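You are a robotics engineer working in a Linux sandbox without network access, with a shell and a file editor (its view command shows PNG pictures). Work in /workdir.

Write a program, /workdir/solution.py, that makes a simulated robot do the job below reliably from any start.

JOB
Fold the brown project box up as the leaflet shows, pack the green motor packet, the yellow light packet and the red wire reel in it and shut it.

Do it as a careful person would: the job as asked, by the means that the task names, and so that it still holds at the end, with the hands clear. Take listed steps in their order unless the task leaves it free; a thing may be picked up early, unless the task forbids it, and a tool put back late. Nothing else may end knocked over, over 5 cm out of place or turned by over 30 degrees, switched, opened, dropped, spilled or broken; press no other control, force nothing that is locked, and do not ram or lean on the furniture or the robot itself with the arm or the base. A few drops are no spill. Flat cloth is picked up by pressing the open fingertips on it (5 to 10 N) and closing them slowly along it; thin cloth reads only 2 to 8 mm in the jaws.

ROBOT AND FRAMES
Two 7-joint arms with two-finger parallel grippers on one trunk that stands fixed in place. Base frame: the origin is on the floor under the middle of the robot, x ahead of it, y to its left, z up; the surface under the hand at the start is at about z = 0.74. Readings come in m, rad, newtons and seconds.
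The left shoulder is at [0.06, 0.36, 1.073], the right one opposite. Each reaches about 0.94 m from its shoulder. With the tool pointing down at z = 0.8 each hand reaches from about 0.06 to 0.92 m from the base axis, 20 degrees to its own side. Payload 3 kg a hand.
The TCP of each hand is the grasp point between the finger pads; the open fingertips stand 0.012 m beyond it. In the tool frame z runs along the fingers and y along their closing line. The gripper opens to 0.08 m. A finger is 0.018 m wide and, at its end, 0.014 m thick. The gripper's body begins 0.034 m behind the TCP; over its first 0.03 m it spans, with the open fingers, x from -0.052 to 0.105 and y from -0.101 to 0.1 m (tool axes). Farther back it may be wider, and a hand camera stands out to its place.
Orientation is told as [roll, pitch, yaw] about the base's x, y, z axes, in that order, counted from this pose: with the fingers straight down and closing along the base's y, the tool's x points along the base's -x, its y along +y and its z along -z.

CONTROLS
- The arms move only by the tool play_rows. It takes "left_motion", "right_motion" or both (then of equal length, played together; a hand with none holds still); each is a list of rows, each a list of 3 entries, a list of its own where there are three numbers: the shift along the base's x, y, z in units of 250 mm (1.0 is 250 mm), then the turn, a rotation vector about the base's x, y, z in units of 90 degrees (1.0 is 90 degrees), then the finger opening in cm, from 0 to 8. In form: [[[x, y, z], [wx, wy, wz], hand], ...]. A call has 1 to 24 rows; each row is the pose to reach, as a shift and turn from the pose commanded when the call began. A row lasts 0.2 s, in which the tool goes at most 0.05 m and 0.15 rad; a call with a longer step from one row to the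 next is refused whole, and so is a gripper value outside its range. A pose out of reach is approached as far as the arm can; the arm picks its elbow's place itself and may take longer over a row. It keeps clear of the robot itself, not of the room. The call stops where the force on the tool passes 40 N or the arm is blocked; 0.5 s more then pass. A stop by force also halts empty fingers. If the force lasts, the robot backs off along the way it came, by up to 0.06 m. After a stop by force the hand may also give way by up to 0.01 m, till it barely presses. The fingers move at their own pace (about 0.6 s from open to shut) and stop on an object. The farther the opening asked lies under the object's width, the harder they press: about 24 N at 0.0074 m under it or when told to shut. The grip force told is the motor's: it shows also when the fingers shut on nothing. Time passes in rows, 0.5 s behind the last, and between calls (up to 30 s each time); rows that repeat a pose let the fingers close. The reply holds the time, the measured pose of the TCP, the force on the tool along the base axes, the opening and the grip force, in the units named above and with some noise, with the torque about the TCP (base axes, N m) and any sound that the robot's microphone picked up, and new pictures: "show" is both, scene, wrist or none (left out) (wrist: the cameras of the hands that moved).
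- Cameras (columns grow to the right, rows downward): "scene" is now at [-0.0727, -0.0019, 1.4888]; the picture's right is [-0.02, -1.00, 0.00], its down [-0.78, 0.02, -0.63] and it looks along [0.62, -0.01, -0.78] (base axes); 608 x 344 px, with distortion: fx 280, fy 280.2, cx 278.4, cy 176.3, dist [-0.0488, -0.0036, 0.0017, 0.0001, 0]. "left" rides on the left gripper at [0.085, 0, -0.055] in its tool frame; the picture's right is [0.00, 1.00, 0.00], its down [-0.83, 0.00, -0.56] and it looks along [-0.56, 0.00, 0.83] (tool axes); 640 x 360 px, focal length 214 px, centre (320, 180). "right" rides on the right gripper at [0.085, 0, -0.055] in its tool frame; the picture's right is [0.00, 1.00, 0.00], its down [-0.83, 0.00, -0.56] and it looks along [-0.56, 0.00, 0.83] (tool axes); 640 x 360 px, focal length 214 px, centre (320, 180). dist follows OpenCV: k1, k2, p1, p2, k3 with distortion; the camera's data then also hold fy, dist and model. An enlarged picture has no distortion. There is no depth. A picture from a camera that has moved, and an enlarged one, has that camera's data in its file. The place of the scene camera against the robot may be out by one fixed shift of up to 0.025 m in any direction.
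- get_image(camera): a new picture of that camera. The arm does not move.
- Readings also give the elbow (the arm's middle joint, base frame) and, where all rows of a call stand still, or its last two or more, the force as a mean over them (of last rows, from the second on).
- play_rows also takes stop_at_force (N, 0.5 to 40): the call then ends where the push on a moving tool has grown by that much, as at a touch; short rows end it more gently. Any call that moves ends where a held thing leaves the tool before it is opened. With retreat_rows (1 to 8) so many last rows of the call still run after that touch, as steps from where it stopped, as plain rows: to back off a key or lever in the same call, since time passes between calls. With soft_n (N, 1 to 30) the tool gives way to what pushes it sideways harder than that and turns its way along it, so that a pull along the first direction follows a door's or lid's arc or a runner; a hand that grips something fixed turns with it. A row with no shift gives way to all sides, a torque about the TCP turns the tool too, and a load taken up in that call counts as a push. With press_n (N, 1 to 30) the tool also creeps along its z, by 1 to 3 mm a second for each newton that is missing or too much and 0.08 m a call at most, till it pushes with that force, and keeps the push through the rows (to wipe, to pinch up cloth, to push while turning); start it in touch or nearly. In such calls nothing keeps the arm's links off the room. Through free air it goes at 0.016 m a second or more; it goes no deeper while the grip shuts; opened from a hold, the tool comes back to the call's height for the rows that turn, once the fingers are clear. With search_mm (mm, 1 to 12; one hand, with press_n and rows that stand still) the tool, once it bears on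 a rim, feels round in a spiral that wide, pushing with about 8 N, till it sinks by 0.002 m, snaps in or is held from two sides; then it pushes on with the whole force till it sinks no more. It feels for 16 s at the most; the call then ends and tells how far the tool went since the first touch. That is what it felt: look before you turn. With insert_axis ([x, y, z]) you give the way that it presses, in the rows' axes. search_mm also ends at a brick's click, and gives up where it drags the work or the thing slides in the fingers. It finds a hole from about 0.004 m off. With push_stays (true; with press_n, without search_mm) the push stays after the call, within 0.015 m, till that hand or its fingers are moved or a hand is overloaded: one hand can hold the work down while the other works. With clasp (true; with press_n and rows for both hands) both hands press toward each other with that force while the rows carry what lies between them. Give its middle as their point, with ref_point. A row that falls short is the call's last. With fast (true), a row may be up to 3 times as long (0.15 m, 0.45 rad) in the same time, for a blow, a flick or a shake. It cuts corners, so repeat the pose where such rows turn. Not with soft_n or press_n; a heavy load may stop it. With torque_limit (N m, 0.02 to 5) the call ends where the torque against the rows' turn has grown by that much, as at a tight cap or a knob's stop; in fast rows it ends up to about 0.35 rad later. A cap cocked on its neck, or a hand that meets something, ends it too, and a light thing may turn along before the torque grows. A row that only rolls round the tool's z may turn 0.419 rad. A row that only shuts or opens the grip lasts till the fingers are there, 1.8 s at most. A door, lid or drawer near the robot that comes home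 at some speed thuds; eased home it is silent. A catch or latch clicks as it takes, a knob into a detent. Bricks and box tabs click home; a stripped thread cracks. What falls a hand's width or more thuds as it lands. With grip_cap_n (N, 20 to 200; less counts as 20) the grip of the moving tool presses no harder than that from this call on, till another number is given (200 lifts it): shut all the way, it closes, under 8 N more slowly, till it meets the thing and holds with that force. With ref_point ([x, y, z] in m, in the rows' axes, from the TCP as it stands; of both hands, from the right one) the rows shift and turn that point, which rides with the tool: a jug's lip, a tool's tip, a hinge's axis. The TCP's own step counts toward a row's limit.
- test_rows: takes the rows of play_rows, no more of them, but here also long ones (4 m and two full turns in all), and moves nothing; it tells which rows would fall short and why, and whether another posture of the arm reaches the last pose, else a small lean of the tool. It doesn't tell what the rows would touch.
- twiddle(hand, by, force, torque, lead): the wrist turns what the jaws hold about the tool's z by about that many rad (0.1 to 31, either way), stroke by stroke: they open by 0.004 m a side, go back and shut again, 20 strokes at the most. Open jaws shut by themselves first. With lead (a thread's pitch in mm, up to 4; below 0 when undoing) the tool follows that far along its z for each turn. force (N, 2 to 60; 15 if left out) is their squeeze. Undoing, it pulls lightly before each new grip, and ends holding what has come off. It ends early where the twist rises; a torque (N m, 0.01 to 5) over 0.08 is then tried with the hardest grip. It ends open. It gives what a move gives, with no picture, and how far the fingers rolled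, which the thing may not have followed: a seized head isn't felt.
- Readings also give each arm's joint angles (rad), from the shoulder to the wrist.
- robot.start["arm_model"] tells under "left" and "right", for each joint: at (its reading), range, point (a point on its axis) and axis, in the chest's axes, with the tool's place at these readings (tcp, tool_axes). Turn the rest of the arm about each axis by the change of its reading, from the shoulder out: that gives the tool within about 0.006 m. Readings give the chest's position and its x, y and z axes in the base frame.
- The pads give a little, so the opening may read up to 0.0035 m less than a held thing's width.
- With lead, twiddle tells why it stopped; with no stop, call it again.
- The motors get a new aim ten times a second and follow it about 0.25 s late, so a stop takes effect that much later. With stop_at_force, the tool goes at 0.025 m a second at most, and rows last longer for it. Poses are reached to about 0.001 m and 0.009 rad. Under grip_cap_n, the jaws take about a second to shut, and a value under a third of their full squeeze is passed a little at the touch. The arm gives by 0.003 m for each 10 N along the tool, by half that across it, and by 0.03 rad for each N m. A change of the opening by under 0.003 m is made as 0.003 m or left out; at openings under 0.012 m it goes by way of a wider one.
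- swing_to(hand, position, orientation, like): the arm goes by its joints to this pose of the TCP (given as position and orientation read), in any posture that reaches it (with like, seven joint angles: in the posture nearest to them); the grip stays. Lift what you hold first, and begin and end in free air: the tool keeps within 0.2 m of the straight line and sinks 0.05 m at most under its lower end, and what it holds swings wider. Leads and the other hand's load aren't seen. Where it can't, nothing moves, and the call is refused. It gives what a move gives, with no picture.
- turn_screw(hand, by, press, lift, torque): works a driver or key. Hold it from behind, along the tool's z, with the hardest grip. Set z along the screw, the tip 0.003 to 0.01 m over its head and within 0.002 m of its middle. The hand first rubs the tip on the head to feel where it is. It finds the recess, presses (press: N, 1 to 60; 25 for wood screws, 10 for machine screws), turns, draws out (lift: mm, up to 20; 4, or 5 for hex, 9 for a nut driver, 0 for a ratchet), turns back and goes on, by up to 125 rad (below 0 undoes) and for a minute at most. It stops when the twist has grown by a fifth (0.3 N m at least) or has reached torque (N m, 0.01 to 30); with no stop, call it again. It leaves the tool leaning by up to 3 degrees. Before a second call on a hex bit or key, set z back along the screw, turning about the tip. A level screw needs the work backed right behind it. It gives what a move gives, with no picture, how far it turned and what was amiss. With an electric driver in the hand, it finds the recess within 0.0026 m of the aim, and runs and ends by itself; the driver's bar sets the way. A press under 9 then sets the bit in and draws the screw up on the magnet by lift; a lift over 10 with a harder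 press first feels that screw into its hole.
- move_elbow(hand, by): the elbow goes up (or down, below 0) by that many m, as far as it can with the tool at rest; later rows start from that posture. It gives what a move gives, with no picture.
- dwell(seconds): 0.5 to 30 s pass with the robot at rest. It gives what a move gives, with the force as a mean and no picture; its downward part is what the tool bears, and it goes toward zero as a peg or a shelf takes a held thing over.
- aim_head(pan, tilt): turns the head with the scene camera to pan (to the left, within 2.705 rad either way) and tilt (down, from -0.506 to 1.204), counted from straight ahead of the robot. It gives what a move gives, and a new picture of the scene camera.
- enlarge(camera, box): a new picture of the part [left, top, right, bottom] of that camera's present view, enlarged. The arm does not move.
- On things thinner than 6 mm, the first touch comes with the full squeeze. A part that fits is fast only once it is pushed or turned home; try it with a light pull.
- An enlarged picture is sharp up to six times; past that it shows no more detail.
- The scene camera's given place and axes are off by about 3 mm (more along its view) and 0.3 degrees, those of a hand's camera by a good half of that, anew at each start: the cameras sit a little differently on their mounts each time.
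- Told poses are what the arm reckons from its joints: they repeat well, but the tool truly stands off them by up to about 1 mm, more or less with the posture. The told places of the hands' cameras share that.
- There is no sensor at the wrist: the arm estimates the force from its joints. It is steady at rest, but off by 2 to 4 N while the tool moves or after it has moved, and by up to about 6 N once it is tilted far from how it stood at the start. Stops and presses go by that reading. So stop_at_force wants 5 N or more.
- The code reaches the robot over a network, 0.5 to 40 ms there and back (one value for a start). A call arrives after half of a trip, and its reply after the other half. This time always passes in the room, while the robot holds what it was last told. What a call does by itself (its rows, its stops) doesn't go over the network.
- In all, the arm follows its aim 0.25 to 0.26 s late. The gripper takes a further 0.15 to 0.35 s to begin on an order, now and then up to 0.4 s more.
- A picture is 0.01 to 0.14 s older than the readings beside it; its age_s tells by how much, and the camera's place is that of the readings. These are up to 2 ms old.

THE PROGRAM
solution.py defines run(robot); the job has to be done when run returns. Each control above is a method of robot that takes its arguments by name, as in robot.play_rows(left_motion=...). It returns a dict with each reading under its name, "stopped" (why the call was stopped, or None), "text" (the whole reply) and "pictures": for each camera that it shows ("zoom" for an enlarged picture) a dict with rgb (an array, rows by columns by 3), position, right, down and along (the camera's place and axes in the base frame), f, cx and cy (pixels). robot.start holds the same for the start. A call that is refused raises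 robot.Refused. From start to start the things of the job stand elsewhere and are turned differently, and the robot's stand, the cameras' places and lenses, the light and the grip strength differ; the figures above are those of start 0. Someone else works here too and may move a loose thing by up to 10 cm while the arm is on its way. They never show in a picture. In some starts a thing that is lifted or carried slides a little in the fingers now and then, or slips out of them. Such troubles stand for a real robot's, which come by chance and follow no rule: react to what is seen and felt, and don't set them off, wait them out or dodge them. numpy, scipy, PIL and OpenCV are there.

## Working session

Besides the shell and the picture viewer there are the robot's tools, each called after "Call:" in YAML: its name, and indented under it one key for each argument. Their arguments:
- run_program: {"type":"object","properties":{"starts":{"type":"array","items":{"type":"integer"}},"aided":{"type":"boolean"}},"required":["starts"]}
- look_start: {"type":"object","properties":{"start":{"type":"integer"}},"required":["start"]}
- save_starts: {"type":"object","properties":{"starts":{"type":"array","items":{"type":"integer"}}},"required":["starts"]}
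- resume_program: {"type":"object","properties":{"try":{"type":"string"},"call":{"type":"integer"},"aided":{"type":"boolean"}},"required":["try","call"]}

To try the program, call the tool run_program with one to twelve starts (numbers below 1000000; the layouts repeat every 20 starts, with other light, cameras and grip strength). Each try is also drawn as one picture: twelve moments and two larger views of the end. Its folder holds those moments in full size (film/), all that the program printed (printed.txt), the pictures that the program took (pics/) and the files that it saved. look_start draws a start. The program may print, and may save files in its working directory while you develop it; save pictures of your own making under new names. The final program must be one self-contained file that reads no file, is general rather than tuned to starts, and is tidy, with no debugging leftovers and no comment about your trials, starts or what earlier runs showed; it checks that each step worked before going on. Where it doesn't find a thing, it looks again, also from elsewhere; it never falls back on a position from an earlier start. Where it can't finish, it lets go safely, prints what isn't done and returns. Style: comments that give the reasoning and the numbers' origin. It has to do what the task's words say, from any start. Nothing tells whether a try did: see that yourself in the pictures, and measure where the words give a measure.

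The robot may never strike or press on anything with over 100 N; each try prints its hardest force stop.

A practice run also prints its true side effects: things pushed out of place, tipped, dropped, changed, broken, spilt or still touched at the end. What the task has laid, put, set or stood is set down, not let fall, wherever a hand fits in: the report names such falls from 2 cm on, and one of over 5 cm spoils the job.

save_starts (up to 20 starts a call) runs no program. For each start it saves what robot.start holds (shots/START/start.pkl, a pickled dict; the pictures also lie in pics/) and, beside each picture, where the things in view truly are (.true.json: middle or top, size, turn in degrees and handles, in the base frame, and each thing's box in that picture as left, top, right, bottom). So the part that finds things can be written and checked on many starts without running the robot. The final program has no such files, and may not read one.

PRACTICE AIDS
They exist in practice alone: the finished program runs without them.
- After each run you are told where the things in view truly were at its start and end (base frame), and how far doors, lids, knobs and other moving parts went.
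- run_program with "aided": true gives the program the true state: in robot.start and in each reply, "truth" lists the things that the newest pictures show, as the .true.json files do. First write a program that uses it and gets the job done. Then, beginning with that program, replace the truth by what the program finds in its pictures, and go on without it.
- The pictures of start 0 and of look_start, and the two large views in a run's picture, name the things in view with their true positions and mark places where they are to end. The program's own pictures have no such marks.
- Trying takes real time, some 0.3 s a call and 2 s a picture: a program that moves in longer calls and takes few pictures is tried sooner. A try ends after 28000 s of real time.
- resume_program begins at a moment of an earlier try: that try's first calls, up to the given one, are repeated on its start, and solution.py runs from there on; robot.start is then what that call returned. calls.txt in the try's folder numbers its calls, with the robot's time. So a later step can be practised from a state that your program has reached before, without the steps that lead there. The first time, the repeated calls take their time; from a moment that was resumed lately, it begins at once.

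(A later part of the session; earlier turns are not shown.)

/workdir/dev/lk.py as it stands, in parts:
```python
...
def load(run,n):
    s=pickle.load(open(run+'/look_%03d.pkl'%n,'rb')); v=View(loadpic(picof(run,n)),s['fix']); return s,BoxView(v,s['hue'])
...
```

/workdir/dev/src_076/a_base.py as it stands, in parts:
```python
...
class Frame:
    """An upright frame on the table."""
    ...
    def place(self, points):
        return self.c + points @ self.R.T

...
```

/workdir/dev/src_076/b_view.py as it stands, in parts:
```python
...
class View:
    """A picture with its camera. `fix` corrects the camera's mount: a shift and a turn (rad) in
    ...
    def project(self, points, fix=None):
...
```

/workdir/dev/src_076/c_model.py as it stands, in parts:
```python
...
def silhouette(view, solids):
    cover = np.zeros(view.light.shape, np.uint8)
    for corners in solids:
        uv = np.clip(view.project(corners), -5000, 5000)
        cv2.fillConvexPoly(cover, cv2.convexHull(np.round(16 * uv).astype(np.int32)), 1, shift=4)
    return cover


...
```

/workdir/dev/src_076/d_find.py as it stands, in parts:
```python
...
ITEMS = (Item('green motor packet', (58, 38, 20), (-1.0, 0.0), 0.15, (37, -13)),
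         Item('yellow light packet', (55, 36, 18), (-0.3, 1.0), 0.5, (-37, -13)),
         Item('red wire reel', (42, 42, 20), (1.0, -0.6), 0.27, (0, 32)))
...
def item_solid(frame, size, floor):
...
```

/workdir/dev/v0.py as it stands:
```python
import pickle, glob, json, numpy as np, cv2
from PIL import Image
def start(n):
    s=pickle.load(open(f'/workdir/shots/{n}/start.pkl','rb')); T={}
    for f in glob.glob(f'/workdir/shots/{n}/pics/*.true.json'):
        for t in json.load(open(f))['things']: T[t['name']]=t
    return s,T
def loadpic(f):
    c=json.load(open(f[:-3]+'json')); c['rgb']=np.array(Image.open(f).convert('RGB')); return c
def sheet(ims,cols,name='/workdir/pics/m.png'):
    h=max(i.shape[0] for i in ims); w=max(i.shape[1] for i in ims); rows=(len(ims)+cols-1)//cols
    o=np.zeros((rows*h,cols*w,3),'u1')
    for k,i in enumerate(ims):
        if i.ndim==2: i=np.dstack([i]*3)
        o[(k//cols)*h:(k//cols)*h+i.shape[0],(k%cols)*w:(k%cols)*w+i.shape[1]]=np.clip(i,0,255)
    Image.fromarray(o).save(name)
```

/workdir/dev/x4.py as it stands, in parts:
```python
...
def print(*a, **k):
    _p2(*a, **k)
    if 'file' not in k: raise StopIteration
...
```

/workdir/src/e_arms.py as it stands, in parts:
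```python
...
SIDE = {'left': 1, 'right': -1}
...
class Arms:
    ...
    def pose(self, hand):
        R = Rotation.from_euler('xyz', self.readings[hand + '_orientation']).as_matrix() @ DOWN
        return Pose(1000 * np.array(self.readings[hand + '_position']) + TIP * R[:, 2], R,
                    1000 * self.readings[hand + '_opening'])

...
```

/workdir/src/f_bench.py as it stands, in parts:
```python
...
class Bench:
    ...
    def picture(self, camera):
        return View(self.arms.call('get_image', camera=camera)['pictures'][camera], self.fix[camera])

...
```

View /workdir/pics/m.png

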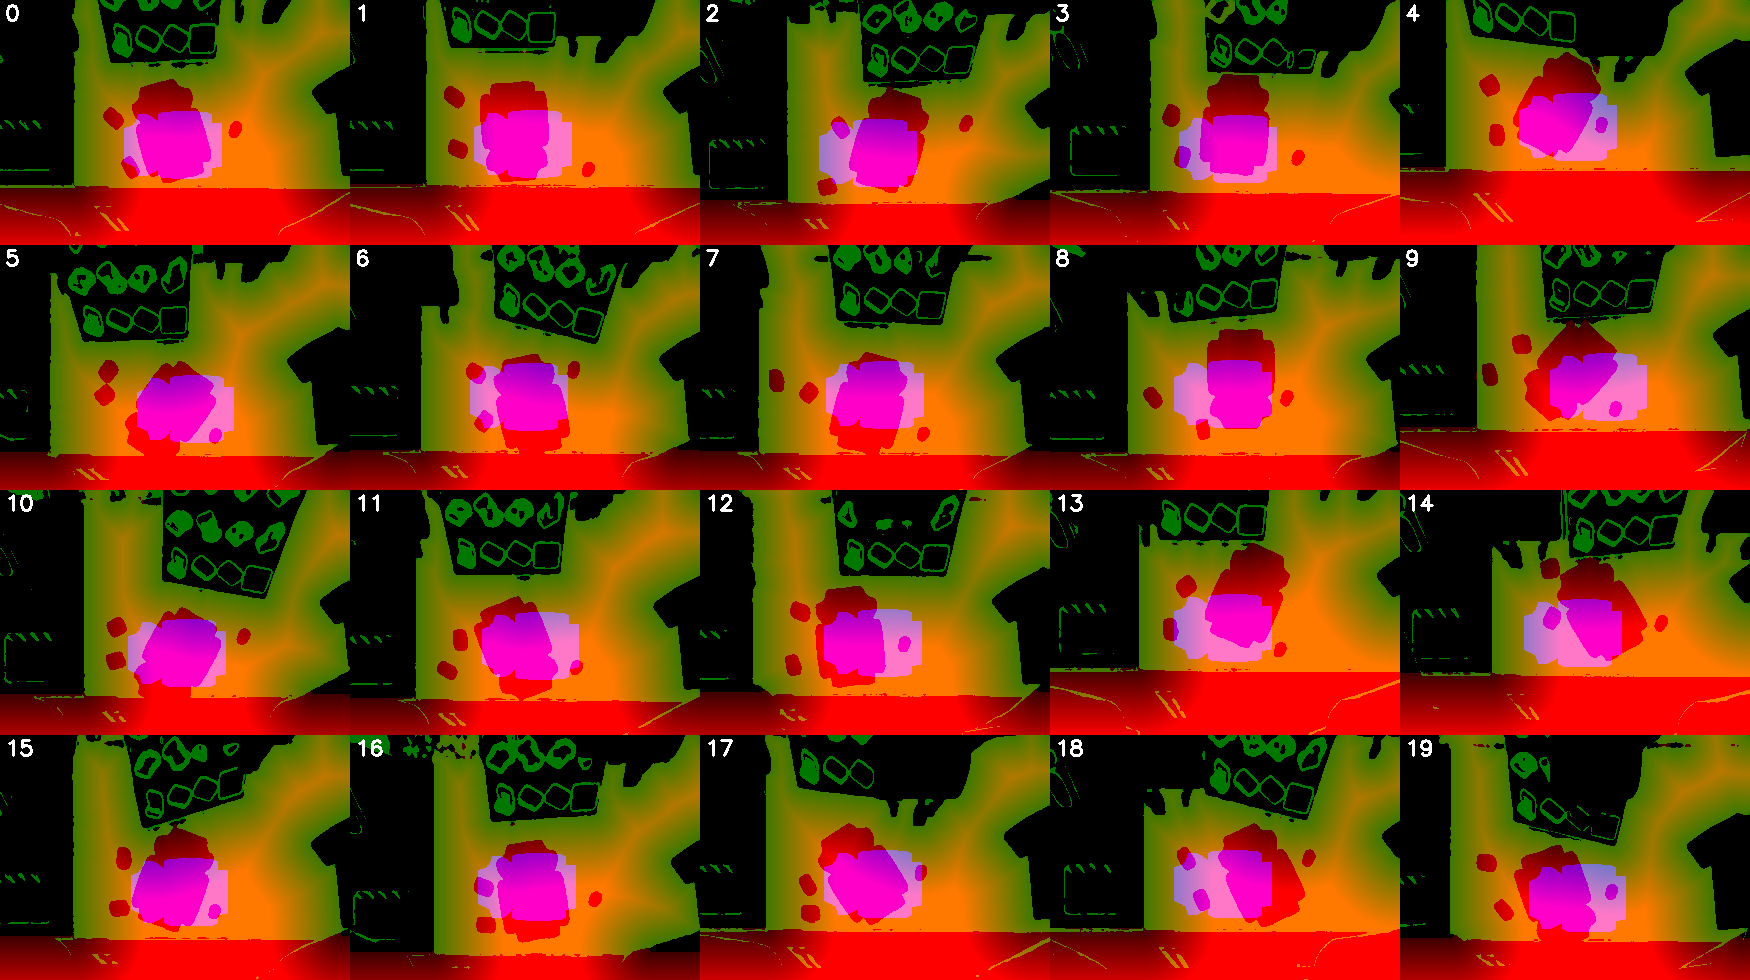

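```bash
cd /workdir && python3 dev/dry4.py "445,-56;445,-115;465,-105;530,-40;545,-20" "side,ear,front wall,back wall,wing,flap,shut" | sed 's/ | /\n    /g' | sed 's/ j6/,j6/' | awk '/None/{printf "\n"} {printf "%s;", $0}' | sed 's/     */ /g' | fold -w 240
```

```text
445,-56 None ffs r j4 107..157,j6 26..37 d12 m17; fns r j4 119..162,j6 -33..61 d22 m-99; fnfe r j4 140..160,j6 22..33 d13 m14; fffe r j4 122..158,j6 29..40 d14 m16; rfw r j4 146..158,j6 2..39 d14 m16; lfw r j4 139..156,j6 1..39 d14 m18; fnb
e l j4 127..158,j6 2..33 d9 m16; ffbe l j4 109..158,j6 25..61 d15 m16; rbw l j4 136..158,j6 3..51 d13 m16; fnw l j4 120..167,j6 27..81 d7 m7; ffw l j4 88..156,j6 33..87 d10 m18; ff l j4 120..160,j6 11..79 d13 m14; sb l j4 141..161,j6 -12..3
3 d8 m13; sb r j4 138..157,j6 3..35 d11 m17;
445,-115 None ffs r j4 112..158,j6 25..37 d11 m16; fns r j4 149..166,j6 -19..33 d28 m8; fnfe r j4 145..164,j6 18..33 d20 m10; fffe r j4 127..159,j6 28..38 d14 m15; rfw r j4 148..159,j6 6..39 d17 m15; lfw r j4 145..157,j6 2..39 d14 m17; fnbe
 l j4 119..155,j6 4..37 d9 m19; ffbe l j4 99..155,j6 26..61 d13 m19; rbw l j4 123..155,j6 4..61 d13 m19; fnw l j4 120..159,j6 32..80 d7 m15; ffw l j4 79..154,j6 32..88 d9 m20; ff l j4 110..157,j6 9..82 d13 m17; sb l j4 123..159,j6 -11..61 d
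9 m15; sb r j4 144..159,j6 9..31 d11 m15;
465,-105 None ffs r j4 107..155,j6 28..39 d11 m19; fns r j4 119..162,j6 -33..61 d25 m-99; fnfe r j4 141..160,j6 23..35 d14 m14; fffe r j4 123..155,j6 31..42 d12 m19; rfw r j4 145..155,j6 8..40 d14 m19; lfw r j4 140..154,j6 5..40 d12 m20; fn
be l j4 117..153,j6 8..38 d8 m21; ffbe l j4 97..153,j6 28..49 d11 m21; rbw l j4 123..154,j6 6..61 d19 m20; fnw l j4 120..158,j6 34..80 d7 m16; ffw l j4 74..151,j6 34..91 d9 m23; ff l j4 109..155,j6 11..82 d12 m19; sb l j4 132..156,j6 -9..34
 d7 m18; sb r j4 140..155,j6 12..35 d9 m19;
530,-40 None ffs r j4 86..142,j6 36..47 d8 m27; fns r j4 128..146,j6 15..39 d7 m28; fnfe r j4 126..145,j6 31..38 d7 m29; fffe r j4 104..142,j6 37..49 d8 m32; rfw r j4 131..142,j6 12..43 d9 m32; lfw r j4 123..141,j6 13..43 d8 m33; fnbe l j4 
117..143,j6 18..41 d6 m31; ffbe l j4 94..143,j6 36..52 d7 m31; rbw l j4 124..144,j6 12..46 d11 m30; fnw l j4 120..158,j6 30..80 d7 m16; ffw l j4 62..142,j6 40..99 d8 m23; ff l j4 109..146,j6 19..80 d11 m28; sb l j4 129..146,j6 0..40 d6 m28;
 sb r j4 123..142,j6 15..46 d7 m26;
545,-20 None ffs r j4 79..139,j6 38..50 d9 m25; fns r j4 124..142,j6 18..41 d6 m32; fnfe r j4 121..141,j6 33..41 d6 m33; fffe r j4 98..139,j6 39..52 d8 m35; rfw r j4 127..139,j6 13..44 d9 m35; lfw r j4 118..138,j6 16..44 d7 m36; fnbe l j4 1
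17..141,j6 20..41 d6 m33; ffbe l j4 93..140,j6 37..52 d7 m34; rbw l j4 124..142,j6 14..47 d10 m32; fnw l j4 120..158,j6 32..80 d7 m16; ffw l j4 59..140,j6 41..101 d8 m23; ff l j4 109..144,j6 21..79 d11 m30; sb l j4 129..143,j6 3..41 d6 m31;
 sb r j4 118..138,j6 16..48 d6 m25;
```

```bash
cd /workdir && cat > dev/jr.py <<'EOF'
# jr.py RUN... : per step, range of j4/j5/j6 of each arm at the ends of calls
import sys,re,glob,numpy as np
for f in sys.argv[1:]:
    steps=[]
    for l in open(glob.glob('/workdir/runs/%s/log.txt'%f)[0]):
        if '==' in l: steps.append((''.join(w[0] for w in l.split('== ')[1].split(' l[')[0].split() if w!='the'),[]))
        m=re.search(r'l\[([-\d,]+)\] e[-\d,]+ r\[([-\d,]+)\]',l)
        if m and steps: steps[-1][1].append(eval(m[1]+','+m[2]))
    out=[]
    for n,a in steps:
        a=np.array(a)
        for h,k in(('l',0),('r',7)):
            if a[:,k+5].min()<12 or a[:,k+3].max()>160 or a[:,k+3].min()<60: out.append('%s %s j4 %d..%d j5 %d..%d j6 %d'%(n,h,a[:,k+3].min(),a[:,k+3].max(),a[:,k+4].min(),a[:,k+4].max(),a[:,k+5].min()))
    print(f,' | '.join(out))
EOF
python3 dev/jr.py 077_start5 076_start5 076_start15 076_start2 077_start3 077_start0 076_start7
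```

```text
077_start5 fbat l j4 126..162 j5 -7..18 j6 44 | ctrb l j4 145..154 j5 -9..6 j6 10 | ctrb r j4 153..166 j5 -13..9 j6 -1 | tb l j4 105..159 j5 -35..16 j6 0 | tb r j4 125..159 j5 -34..80 j6 6 | ffs l j4 138..157 j5 -43..-35 j6 2 | fns l j4 138..138 j5 -43..-43 j6 1 | fns r j4 125..158 j5 -36..-24 j6 -9 | fnfe l j4 138..138 j5 -43..-43 j6 2 | fffe l j4 138..138 j5 -43..-43 j6 2 | rfw l j4 128..139 j5 -44..-42 j6 2 | rfw r j4 143..156 j5 -56..-29 j6 2 | lfw l j4 128..146 j5 -45..-41 j6 -2 | lfw r j4 137..153 j5 -56..-27 j6 3 | fnbe l j4 125..158 j5 -56..-9 j6 4 | fnbe r j4 139..143 j5 -51..-27 j6 4 | ffbe r j4 142..142 j5 -51..-51 j6 4 | btrtf r j4 142..152 j5 -61..-51 j6 5 | rbw l j4 137..156 j5 -54..-16 j6 8 | fnw l j4 126..168 j5 -146..7 j6 -1 | ff l j4 113..157 j5 -39..20 j6 9 | sb l j4 126..163 j5 -44..19 j6 -17
076_start5 fbat l j4 126..162 j5 -7..19 j6 44 | ctrb l j4 145..154 j5 -9..7 j6 10 | ctrb r j4 154..166 j5 -13..9 j6 -1 | tb l j4 105..159 j5 -35..17 j6 1 | tb r j4 125..159 j5 -34..79 j6 6 | ffs l j4 138..157 j5 -43..-35 j6 2 | fns l j4 138..138 j5 -43..-43 j6 1 | fns r j4 124..157 j5 -39..-27 j6 -8 | fnfe l j4 138..138 j5 -43..-43 j6 1 | fffe l j4 138..138 j5 -43..-43 j6 2 | rfw l j4 128..139 j5 -44..-42 j6 2 | rfw r j4 142..156 j5 -56..-28 j6 4 | lfw l j4 128..146 j5 -45..-42 j6 -3 | lfw r j4 136..154 j5 -56..-26 j6 4 | fnbe l j4 125..158 j5 -55..-7 j6 3 | fnbe r j4 139..143 j5 -51..-26 j6 6 | ffbe r j4 142..142 j5 -51..-51 j6 7 | btrtf r j4 142..153 j5 -60..-50 j6 7 | rbw l j4 138..157 j5 -54..-11 j6 5 | fnw l j4 125..169 j5 -143..22 j6 5 | sb l j4 125..161 j5 -44..16 j6 -14
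076_start15 ctrb l j4 122..164 j5 -14..25 j6 1 | ctrb r j4 153..162 j5 -29..39 j6 2 | tb l j4 121..156 j5 -34..62 j6 8 | tb r j4 107..156 j5 -48..-29 j6 -4 | ffs l j4 134..155 j5 -46..-34 j6 4 | fns l j4 133..134 j5 -45..-45 j6 4 | fns r j4 125..157 j5 -35..-24 j6 -10 | fnfe l j4 133..133 j5 -45..-45 j6 4 | fffe l j4 133..133 j5 -45..-45 j6 4 | rfw l j4 122..134 j5 -47..-45 j6 4 | rfw r j4 143..155 j5 -56..-29 j6 6 | lfw l j4 122..142 j5 -47..-44 j6 -1 | lfw r j4 138..153 j5 -56..-27 j6 5 | fnbe l j4 125..155 j5 -55..-18 j6 3 | fnbe r j4 140..144 j5 -51..-27 j6 8 | ffbe r j4 143..143 j5 -51..-51 j6 9 | btrtf r j4 143..152 j5 -61..-50 j6 9 | rbw l j4 132..153 j5 -56..-20 j6 8 | fnw l j4 120..161 j5 -129..-36 j6 26 | sb l j4 125..156 j5 -45..11 j6 -9
076_start2 ctrb l j4 110..169 j5 -16..33 j6 -3 | tb l j4 114..155 j5 -36..63 j6 6 | tb r j4 101..154 j5 -78..-10 j6 3 | ffs l j4 134..153 j5 -48..-36 j6 6 | fns l j4 133..134 j5 -48..-48 j6 6 | fns r j4 137..153 j5 -67..-40 j6 -3 | fnfe l j4 133..133 j5 -48..-48 j6 6 | fffe l j4 133..133 j5 -48..-48 j6 6 | rfw l j4 123..135 j5 -48..-47 j6 7 | rfw r j4 140..152 j5 -57..-31 j6 6 | lfw l j4 123..142 j5 -48..-46 j6 2 | lfw r j4 133..150 j5 -57..-29 j6 6 | fnbe l j4 125..154 j5 -57..-19 j6 7 | fnbe r j4 136..140 j5 -55..-29 j6 10 | ffbe r j4 139..139 j5 -55..-55 j6 10 | btrtf r j4 139..150 j5 -62..-51 j6 10 | rbw l j4 133..151 j5 -55..-18 j6 9 | fnw l j4 141..165 j5 -165..-22 j6 -4 | sb l j4 125..154 j5 -44..9 j6 -7
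077_start3 ctrb l j4 120..162 j5 -24..27 j6 3 | tb r j4 101..153 j5 -39..7 j6 -4 | ffs l j4 128..149 j5 -50..-39 j6 10 | fns l j4 128..128 j5 -50..-49 j6 10 | fns r j4 137..150 j5 -63..-39 j6 -3 | fnfe l j4 128..128 j5 -49..-49 j6 10 | fffe l j4 128..128 j5 -49..-49 j6 10 | rfw l j4 118..129 j5 -49..-47 j6 11 | rfw r j4 137..149 j5 -54..-29 j6 10 | lfw l j4 118..137 j5 -49..-48 j6 6 | lfw r j4 132..147 j5 -54..-29 j6 9 | fnbe l j4 121..149 j5 -56..-33 j6 10 | btrtf l j4 76..160 j5 -61..-34 j6 11 | rbw l j4 128..148 j5 -50..-15 j6 11 | sb l j4 125..151 j5 -44..8 j6 -3
077_start0 ctrb l j4 118..159 j5 -25..32 j6 3 | tb l j4 124..154 j5 -42..55 j6 10 | tb r j4 92..153 j5 -42..32 j6 4 | fns r j4 129..143 j5 -65..-43 j6 6 | lfw l j4 115..133 j5 -50..-48 j6 11 | ffw l j4 58..142 j5 -51..-7 j6 34 | sb l j4 125..151 j5 -43..6 j6 -1
076_start7 ctrb l j4 143..154 j5 -10..8 j6 8 | ctrb r j4 153..170 j5 -22..25 j6 -3 | tb l j4 125..154 j5 -39..59 j6 7 | tb r j4 97..153 j5 -66..-22 j6 0 | ffs l j4 131..149 j5 -49..-39 j6 9 | fns l j4 131..131 j5 -49..-49 j6 9 | fns r j4 135..150 j5 -55..-36 j6 -3 | fnfe l j4 131..131 j5 -49..-49 j6 9 | fffe l j4 131..131 j5 -49..-49 j6 9 | rfw l j4 121..132 j5 -49..-47 j6 10 | rfw r j4 137..149 j5 -53..-26 j6 7 | lfw l j4 121..139 j5 -48..-47 j6 6 | lfw r j4 130..147 j5 -53..-26 j6 8 | fnbe l j4 125..150 j5 -58..-22 j6 11 | fnbe r j4 133..138 j5 -51..-27 j6 10 | ffbe r j4 136..136 j5 -51..-51 j6 10 | btrtf r j4 136..150 j5 -59..-50 j6 10 | sb l j4 125..155 j5 -43..14 j6 -7
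```

```bash
cd /workdir && grep -n 'seat' runs/077_start6/log.txt | head -12; cat > dev/v6.py <<'EOF'
exec(open('/workdir/dev/v0.py').read())
exec(''.join(open(f).read() for f in sorted(glob.glob('/workdir/src/?_*.py'))))
import sys
ims=[]
for f in sys.argv[1:]:
    v=View(loadpic(f),np.zeros(6)); it=ITEMS[1]; t=v.hue@np.float32(it.tint)
    c=(slice(150,360),slice(170,470)); ims+=[v.rgb[c],cv2.applyColorMap(np.clip(t[c]*160,0,255).astype('u1'),cv2.COLORMAP_TURBO)[...,::-1]]
    print(f,np.percentile(t[230:300,290:350],[10,50,90]).round(2),np.percentile(t[315:340,290:350],[10,50,90]).round(2),np.percentile(t[100:170,290:350],[10,50,90]).round(2))
sheet(ims,4)
EOF
python3 dev/v6.py runs/077_start6/pics/241_left.png runs/077_start6/pics/243_left.png; grep -h 'seat' runs/07[67]*/log.txt | awk '{print $3,$4,$5,$6,$7,$8}' | paste - - - - - - | head -30
```

```text
192:#190 t345 seat [-0.1  0.2] hang 3.6
195:#192 t348 seat [-0.2 -0.1] hang 4.1
211:#207 t367 seat [-0.5  0.2] hang 3.9
214:#209 t370 seat [-8.2  0. ] hang 3.5
235:#230 t394 seat [-0.5  0.2] hang 3.7
238:#232 t396 seat [ 2.8 -3.8] hang 4.0
259:#253 t420 seat [0.1 0.2] hang 4.1
262:#255 t423 seat [-5.1 -0.4] hang 4.0
283:#276 t446 seat [0.3 0.2] hang 4.4
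286:#278 t449 seat [-4.3 -0. ] hang 4.0
308:#299 t474 seat [0.2 0.3] hang 3.9
311:#301 t477 seat [-4.4 -0.3] hang 4.0
runs/077_start6/pics/241_left.png [0.5  0.81 1.13] [0.18 0.19 0.2 ] [0.15 0.17 0.19]
runs/077_start6/pics/243_left.png [0.52 0.77 1.09] [0.34 0.4  0.53] [0.31 0.33 0.36]
seat [-0.1 -0.3] hang 4.1 	seat [-0.2 -0.4] hang 4.2 	seat [-0.4 -0.1] hang 3.5 	seat [-1.1 -0.5] hang 3.9 	seat [0.2 0.4] hang 4.1 	seat [-0.5 -0.2] hang 3.9 
seat [-0.7 0.3] hang 3.9 	seat [-0.7 0.2] hang 4.1 	seat [-4.3 0.4] hang 4.2 	seat [-3.5 0. ] hang 3.8	seat [ 0.8 -0.8] hang 4.4	seat [ 1.1 -0.8] hang 4.3
seat [ 0. -0.7] hang 4.2	seat [-0.8 -1.1] hang 4.4 	seat [-2.6 0.3] hang 1.4 	seat [-3.1 0.3] hang 1.2 	seat [-3.3 0.4] hang 1.6 	seat [-3.7 0.5] hang 1.5 
seat [60 60] hang 4.2 	seat [60 60] hang 4.4 	seat [-0.5 0.5] hang 4.0 	seat [-0.3 0.2] hang 4.4 	seat [-0.8 0.4] hang 4.0 	seat [-0.7 0.2] hang 3.5 
seat [-1.1 -0.1] hang 2.9 	seat [-0.9 -0.4] hang 2.8 	seat [-1.9 -0.2] hang 3.1 	seat [-1.7 0. ] hang 3.0	seat [-3.5 -0.1] hang 3.0 	seat [-1.5 0.1] hang 3.4 
seat [0.5 1.2] hang 3.8 	seat [0.6 1.3] hang 4.4 	seat [-0.5 0.9] hang 4.0 	seat [-0. 0.6] hang 4.0 	seat [ 0.5 -0.2] hang 4.0	seat [ 0.4 -0.3] hang 3.7
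seat [-0. -0.] hang 4.1 	seat [0.2 0.3] hang 3.7 	seat [60 60] hang 4.3 	seat [60 60] hang 4.3 	seat [-0.1 -0.1] hang 3.8 	seat [-0.6 -0.5] hang 3.4 
seat [-0.6 -0.4] hang 3.9 	seat [-1.1 -0.9] hang 3.9 	seat [-0.6 1.2] hang 3.4 	seat [-0.5 1.3] hang 3.4 	seat [-1. 1.4] hang 3.7 	seat [-0.5 1.2] hang 3.9 
seat [-2.5 0.8] hang 3.5 	seat [-3.4 0.3] hang 3.5 	seat [-0.1 -0. ] hang 4.0	seat [ 0.5 -0.2] hang 3.3	seat [ 1.6 -0.1] hang 4.2	seat [ 1.6 -0.3] hang 4.2
seat [-1. 1.2] hang 3.6 	seat [-0.7 1. ] hang 3.9	seat [-0.8 1.1] hang 4.0 	seat [-0.3 0.9] hang 3.8 	seat [60 60] hang 4.1 	seat [60 60] hang 4.1 
seat [ 0.1 -0.2] hang 3.9	seat [ 0.3 -0.5] hang 3.8	seat [-0.6 -0.6] hang 4.2 	seat [-1. -0.5] hang 4.5 	seat [-1.9 0.1] hang 3.8 	seat [-1.9 -0.4] hang 3.7 
seat [-1.3 -0.1] hang 3.1 	seat [-1.2 0.1] hang 3.4 	seat [60 60] hang 3.3 	seat [60 60] hang 3.0 	seat [-0.2 0.4] hang 4.2 	seat [-0. 1.] hang 3.7 
seat [1.1 0.8] hang 4.3 	seat [0.9 0.2] hang 4.4 	seat [-0.9 -0.4] hang 3.3 	seat [-0.9 -0.6] hang 3.8 	seat [-1.3 -0.3] hang 3.2 	seat [-1.4 -0.1] hang 3.4 
seat [60 60] hang 3.7 	seat [60 60] hang 3.3 	seat [0.2 0.3] hang 4.0 	seat [0.1 0.1] hang 3.4 	seat [-0.8 0.2] hang 3.8 	seat [-0.1 -0.3] hang 3.8 
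seat [-0.6 -0.5] hang 4.1 	seat [-0.1 -0.9] hang 4.0 	seat [-0.1 -0.1] hang 4.6 	seat [-0.6 -0.8] hang 4.6 	seat [1.4 1.2] hang 4.3 	seat [0.6 0.9] hang 3.8 
seat [0.1 0.9] hang 3.7 	seat [0.3 0.8] hang 4.3 	seat [60 60] hang 4.1 	seat [60 60] hang 4.6 	seat [-0.1 0.2] hang 3.6 	seat [-0.2 -0.1] hang 4.1 
seat [-0.5 0.2] hang 3.9 	seat [-8.2 0. ] hang 3.5	seat [-0.5 0.2] hang 3.7 	seat [ 2.8 -3.8] hang 4.0	seat [0.1 0.2] hang 4.1 	seat [-5.1 -0.4] hang 4.0 
seat [0.3 0.2] hang 4.4 	seat [-4.3 -0. ] hang 4.0	seat [0.2 0.3] hang 3.9 	seat [-4.4 -0.3] hang 4.0 		
```

View /workdir/pics/m.png

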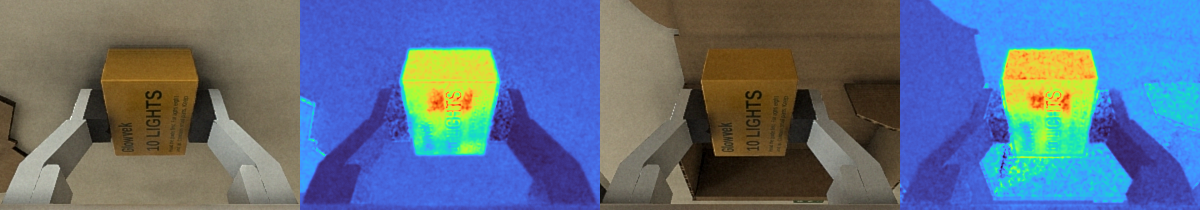

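```bash
cd /workdir && cat > dev/v7.py <<'EOF'
exec(open('/workdir/dev/v0.py').read())
exec(''.join(open(f).read() for f in sorted(glob.glob('/workdir/src/?_*.py'))))
import sys,os
def drift(before, after, mask, reach=24):
    a, b = (np.tanh(30 * (ndimage.gaussian_filter(view.light, 1) - ndimage.gaussian_filter(view.light, 2.5))) for view in (before, after))
    mask = ndimage.binary_erosion(mask, iterations=4)
    rows, columns = ndimage.find_objects(mask.astype(int))[0]
    score = cv2.matchTemplate(np.pad(b, reach)[rows.start:rows.stop + 2 * reach, columns.start:columns.stop + 2 * reach],
                              (a * mask)[rows, columns], cv2.TM_CCORR)
    best=np.subtract(np.unravel_index(score.argmax(), score.shape), reach); s2=score.copy(); s2[reach-6:reach+7,reach-6:reach+7]=0
    return best, s2.max()/score.max()
ims=[]
for d in sorted(glob.glob('runs/07[3-7]_start*')):
    out=[]
    for h in SIDE:
        F=sorted(glob.glob(d+'/pics/*_%s.png'%h)); J=[json.load(open(f[:-3]+'json')) for f in F]
        for k in range(len(F)-1):
            z0,z1=J[k]['position'][2]*1e3-807,J[k+1]['position'][2]*1e3-807
            if not(2<z0<9 and 48<z1<58): continue
            a,b=(View(loadpic(f),np.zeros(6)) for f in F[k:k+2]); u=a.axes[2]*[1,1,0]; u/=np.linalg.norm(u); p=a.place+85*u; yaw=np.degrees(np.arctan2(u[1],u[0]))
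            uv=a.project(np.r_[p[:2],740+z0+14]).astype(int); hue=np.median(a.hue[uv[1]-20:uv[1]+20,uv[0]-20:uv[0]+20].reshape(-1,2),0); it=max(ITEMS,key=lambda i:hue@i.tint-i.least)
            m=silhouette(a,[item_solid(Frame(*p[:2],yaw),it.size,z0-4)]); s,r=drift(a,b,m)
            # a slide of 6 mm along the fingers, as a warp of the top face
            P=Frame(*p[:2],yaw).place(np.array([[-25,-17,20.],[25,-17,20],[25,17,20],[-25,17,20]])); H=cv2.getPerspectiveTransform(np.float32(a.project(P)),np.float32(a.project(P-[0,0,6])))
            c=View(dict(b.picture,rgb=cv2.warpPerspective(b.picture['rgb'],H,(640,360))),np.zeros(6)); s2,_=drift(a,c,m)
            out.append('%s%s %d,%d %.2f (%d,%d)'%(h[0],it.name[0],*s,r,*s2))
            if it.name[0]=='r' and len(ims)<8:
                for v in(a,b): im=v.rgb.copy(); im[(m>0)&~ndimage.binary_erosion(m)]=[0,255,255]; ims.append(im[150:360,170:470])
    print(d[5:],' | '.join(out))
sheet(ims,4)
EOF
python3 dev/v7.py
```

```text
073_start0 lg -12,1 1.00 (-20,4) | lg 0,0 0.29 (-13,1) | ly 0,0 0.35 (-13,0)
073_start10 lg 0,0 0.41 (-13,-1) | ly 0,0 0.51 (-13,1) | rg 0,0 0.33 (-13,1) | ry 0,0 0.37 (-13,0) | rr 0,0 0.38 (-12,0)
073_start15 
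073_start18 lg 0,0 0.37 (-13,1) | ly 0,0 0.38 (-13,0) | rg 0,0 0.39 (-13,-1) | ry 0,0 0.38 (-13,-1) | rr 0,0 0.39 (-12,0)
073_start5 lg 0,0 0.39 (-13,-1) | ly 0,0 0.47 (-13,0) | rg 0,0 0.41 (-13,1) | ry 0,0 0.35 (-13,0) | rr 0,0 0.31 (-12,0)
073_start7 lg 0,0 0.40 (-12,-1) | ly 0,0 0.46 (-13,0)
074_start7 
075_start5 
076_start0 lg 0,0 0.34 (-13,1) | ly 0,0 0.39 (-13,1) | rg 0,0 0.36 (-12,-1) | ry 0,0 0.42 (-13,0) | rr 0,0 0.23 (-12,0)
076_start1 lg 0,0 0.49 (-13,1) | ly 0,0 0.45 (-13,0) | rr 0,0 0.36 (-12,0)
076_start15 lg 0,0 0.39 (-13,1) | ly 0,0 0.42 (-13,0) | rg 0,0 0.40 (-13,-1) | ry 0,0 0.34 (-13,0) | rr 0,0 0.31 (-13,0)
076_start2 lg 0,0 0.38 (-13,-1) | ly 0,0 0.50 (-13,-1) | rg 0,0 0.38 (-13,1) | ry 0,0 0.36 (-13,1) | rr 0,0 0.35 (-12,0)
076_start5 lg 0,0 0.38 (-13,-1) | ly 0,0 0.51 (-13,0) | rg 0,0 0.39 (-13,1) | ry 0,0 0.34 (-13,1) | rr 0,0 0.31 (-12,0)
076_start7 lg 0,0 0.42 (-13,-1) | ly 0,0 0.40 (-13,0) | rg 0,0 0.34 (-13,1) | ry 0,0 0.33 (-13,1) | rr 0,0 0.30 (-12,0)
077_start0 lg 0,0 0.29 (-13,1) | ly 0,0 0.38 (-13,0) | rg 0,0 0.31 (-13,-1) | ry 0,0 0.43 (-13,0) | rr 0,0 0.26 (-13,0)
077_start1 
077_start3 lg 0,0 0.35 (-13,1) | ly 0,0 0.42 (-13,1) | rg 0,0 0.42 (-13,-1) | ry 0,0 0.35 (-13,-1) | rr 0,0 0.35 (-13,0)
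077_start4 lg 0,0 0.37 (-13,-1) | ly 0,0 0.44 (-13,1)
077_start5 lg 0,0 0.41 (-13,-1) | ly 0,0 0.48 (-13,0) | rg 0,0 0.39 (-13,1) | ry 0,0 0.33 (-13,1) | rr 0,0 0.32 (-12,0)
077_start6 lg 0,0 0.41 (-13,-1) | ly 0,0 0.49 (-13,-1) | ly 0,0 0.47 (-13,0) | ly 0,0 0.50 (-13,0) | ly 0,0 0.52 (-13,0) | ly 0,0 0.47 (-13,0)
```

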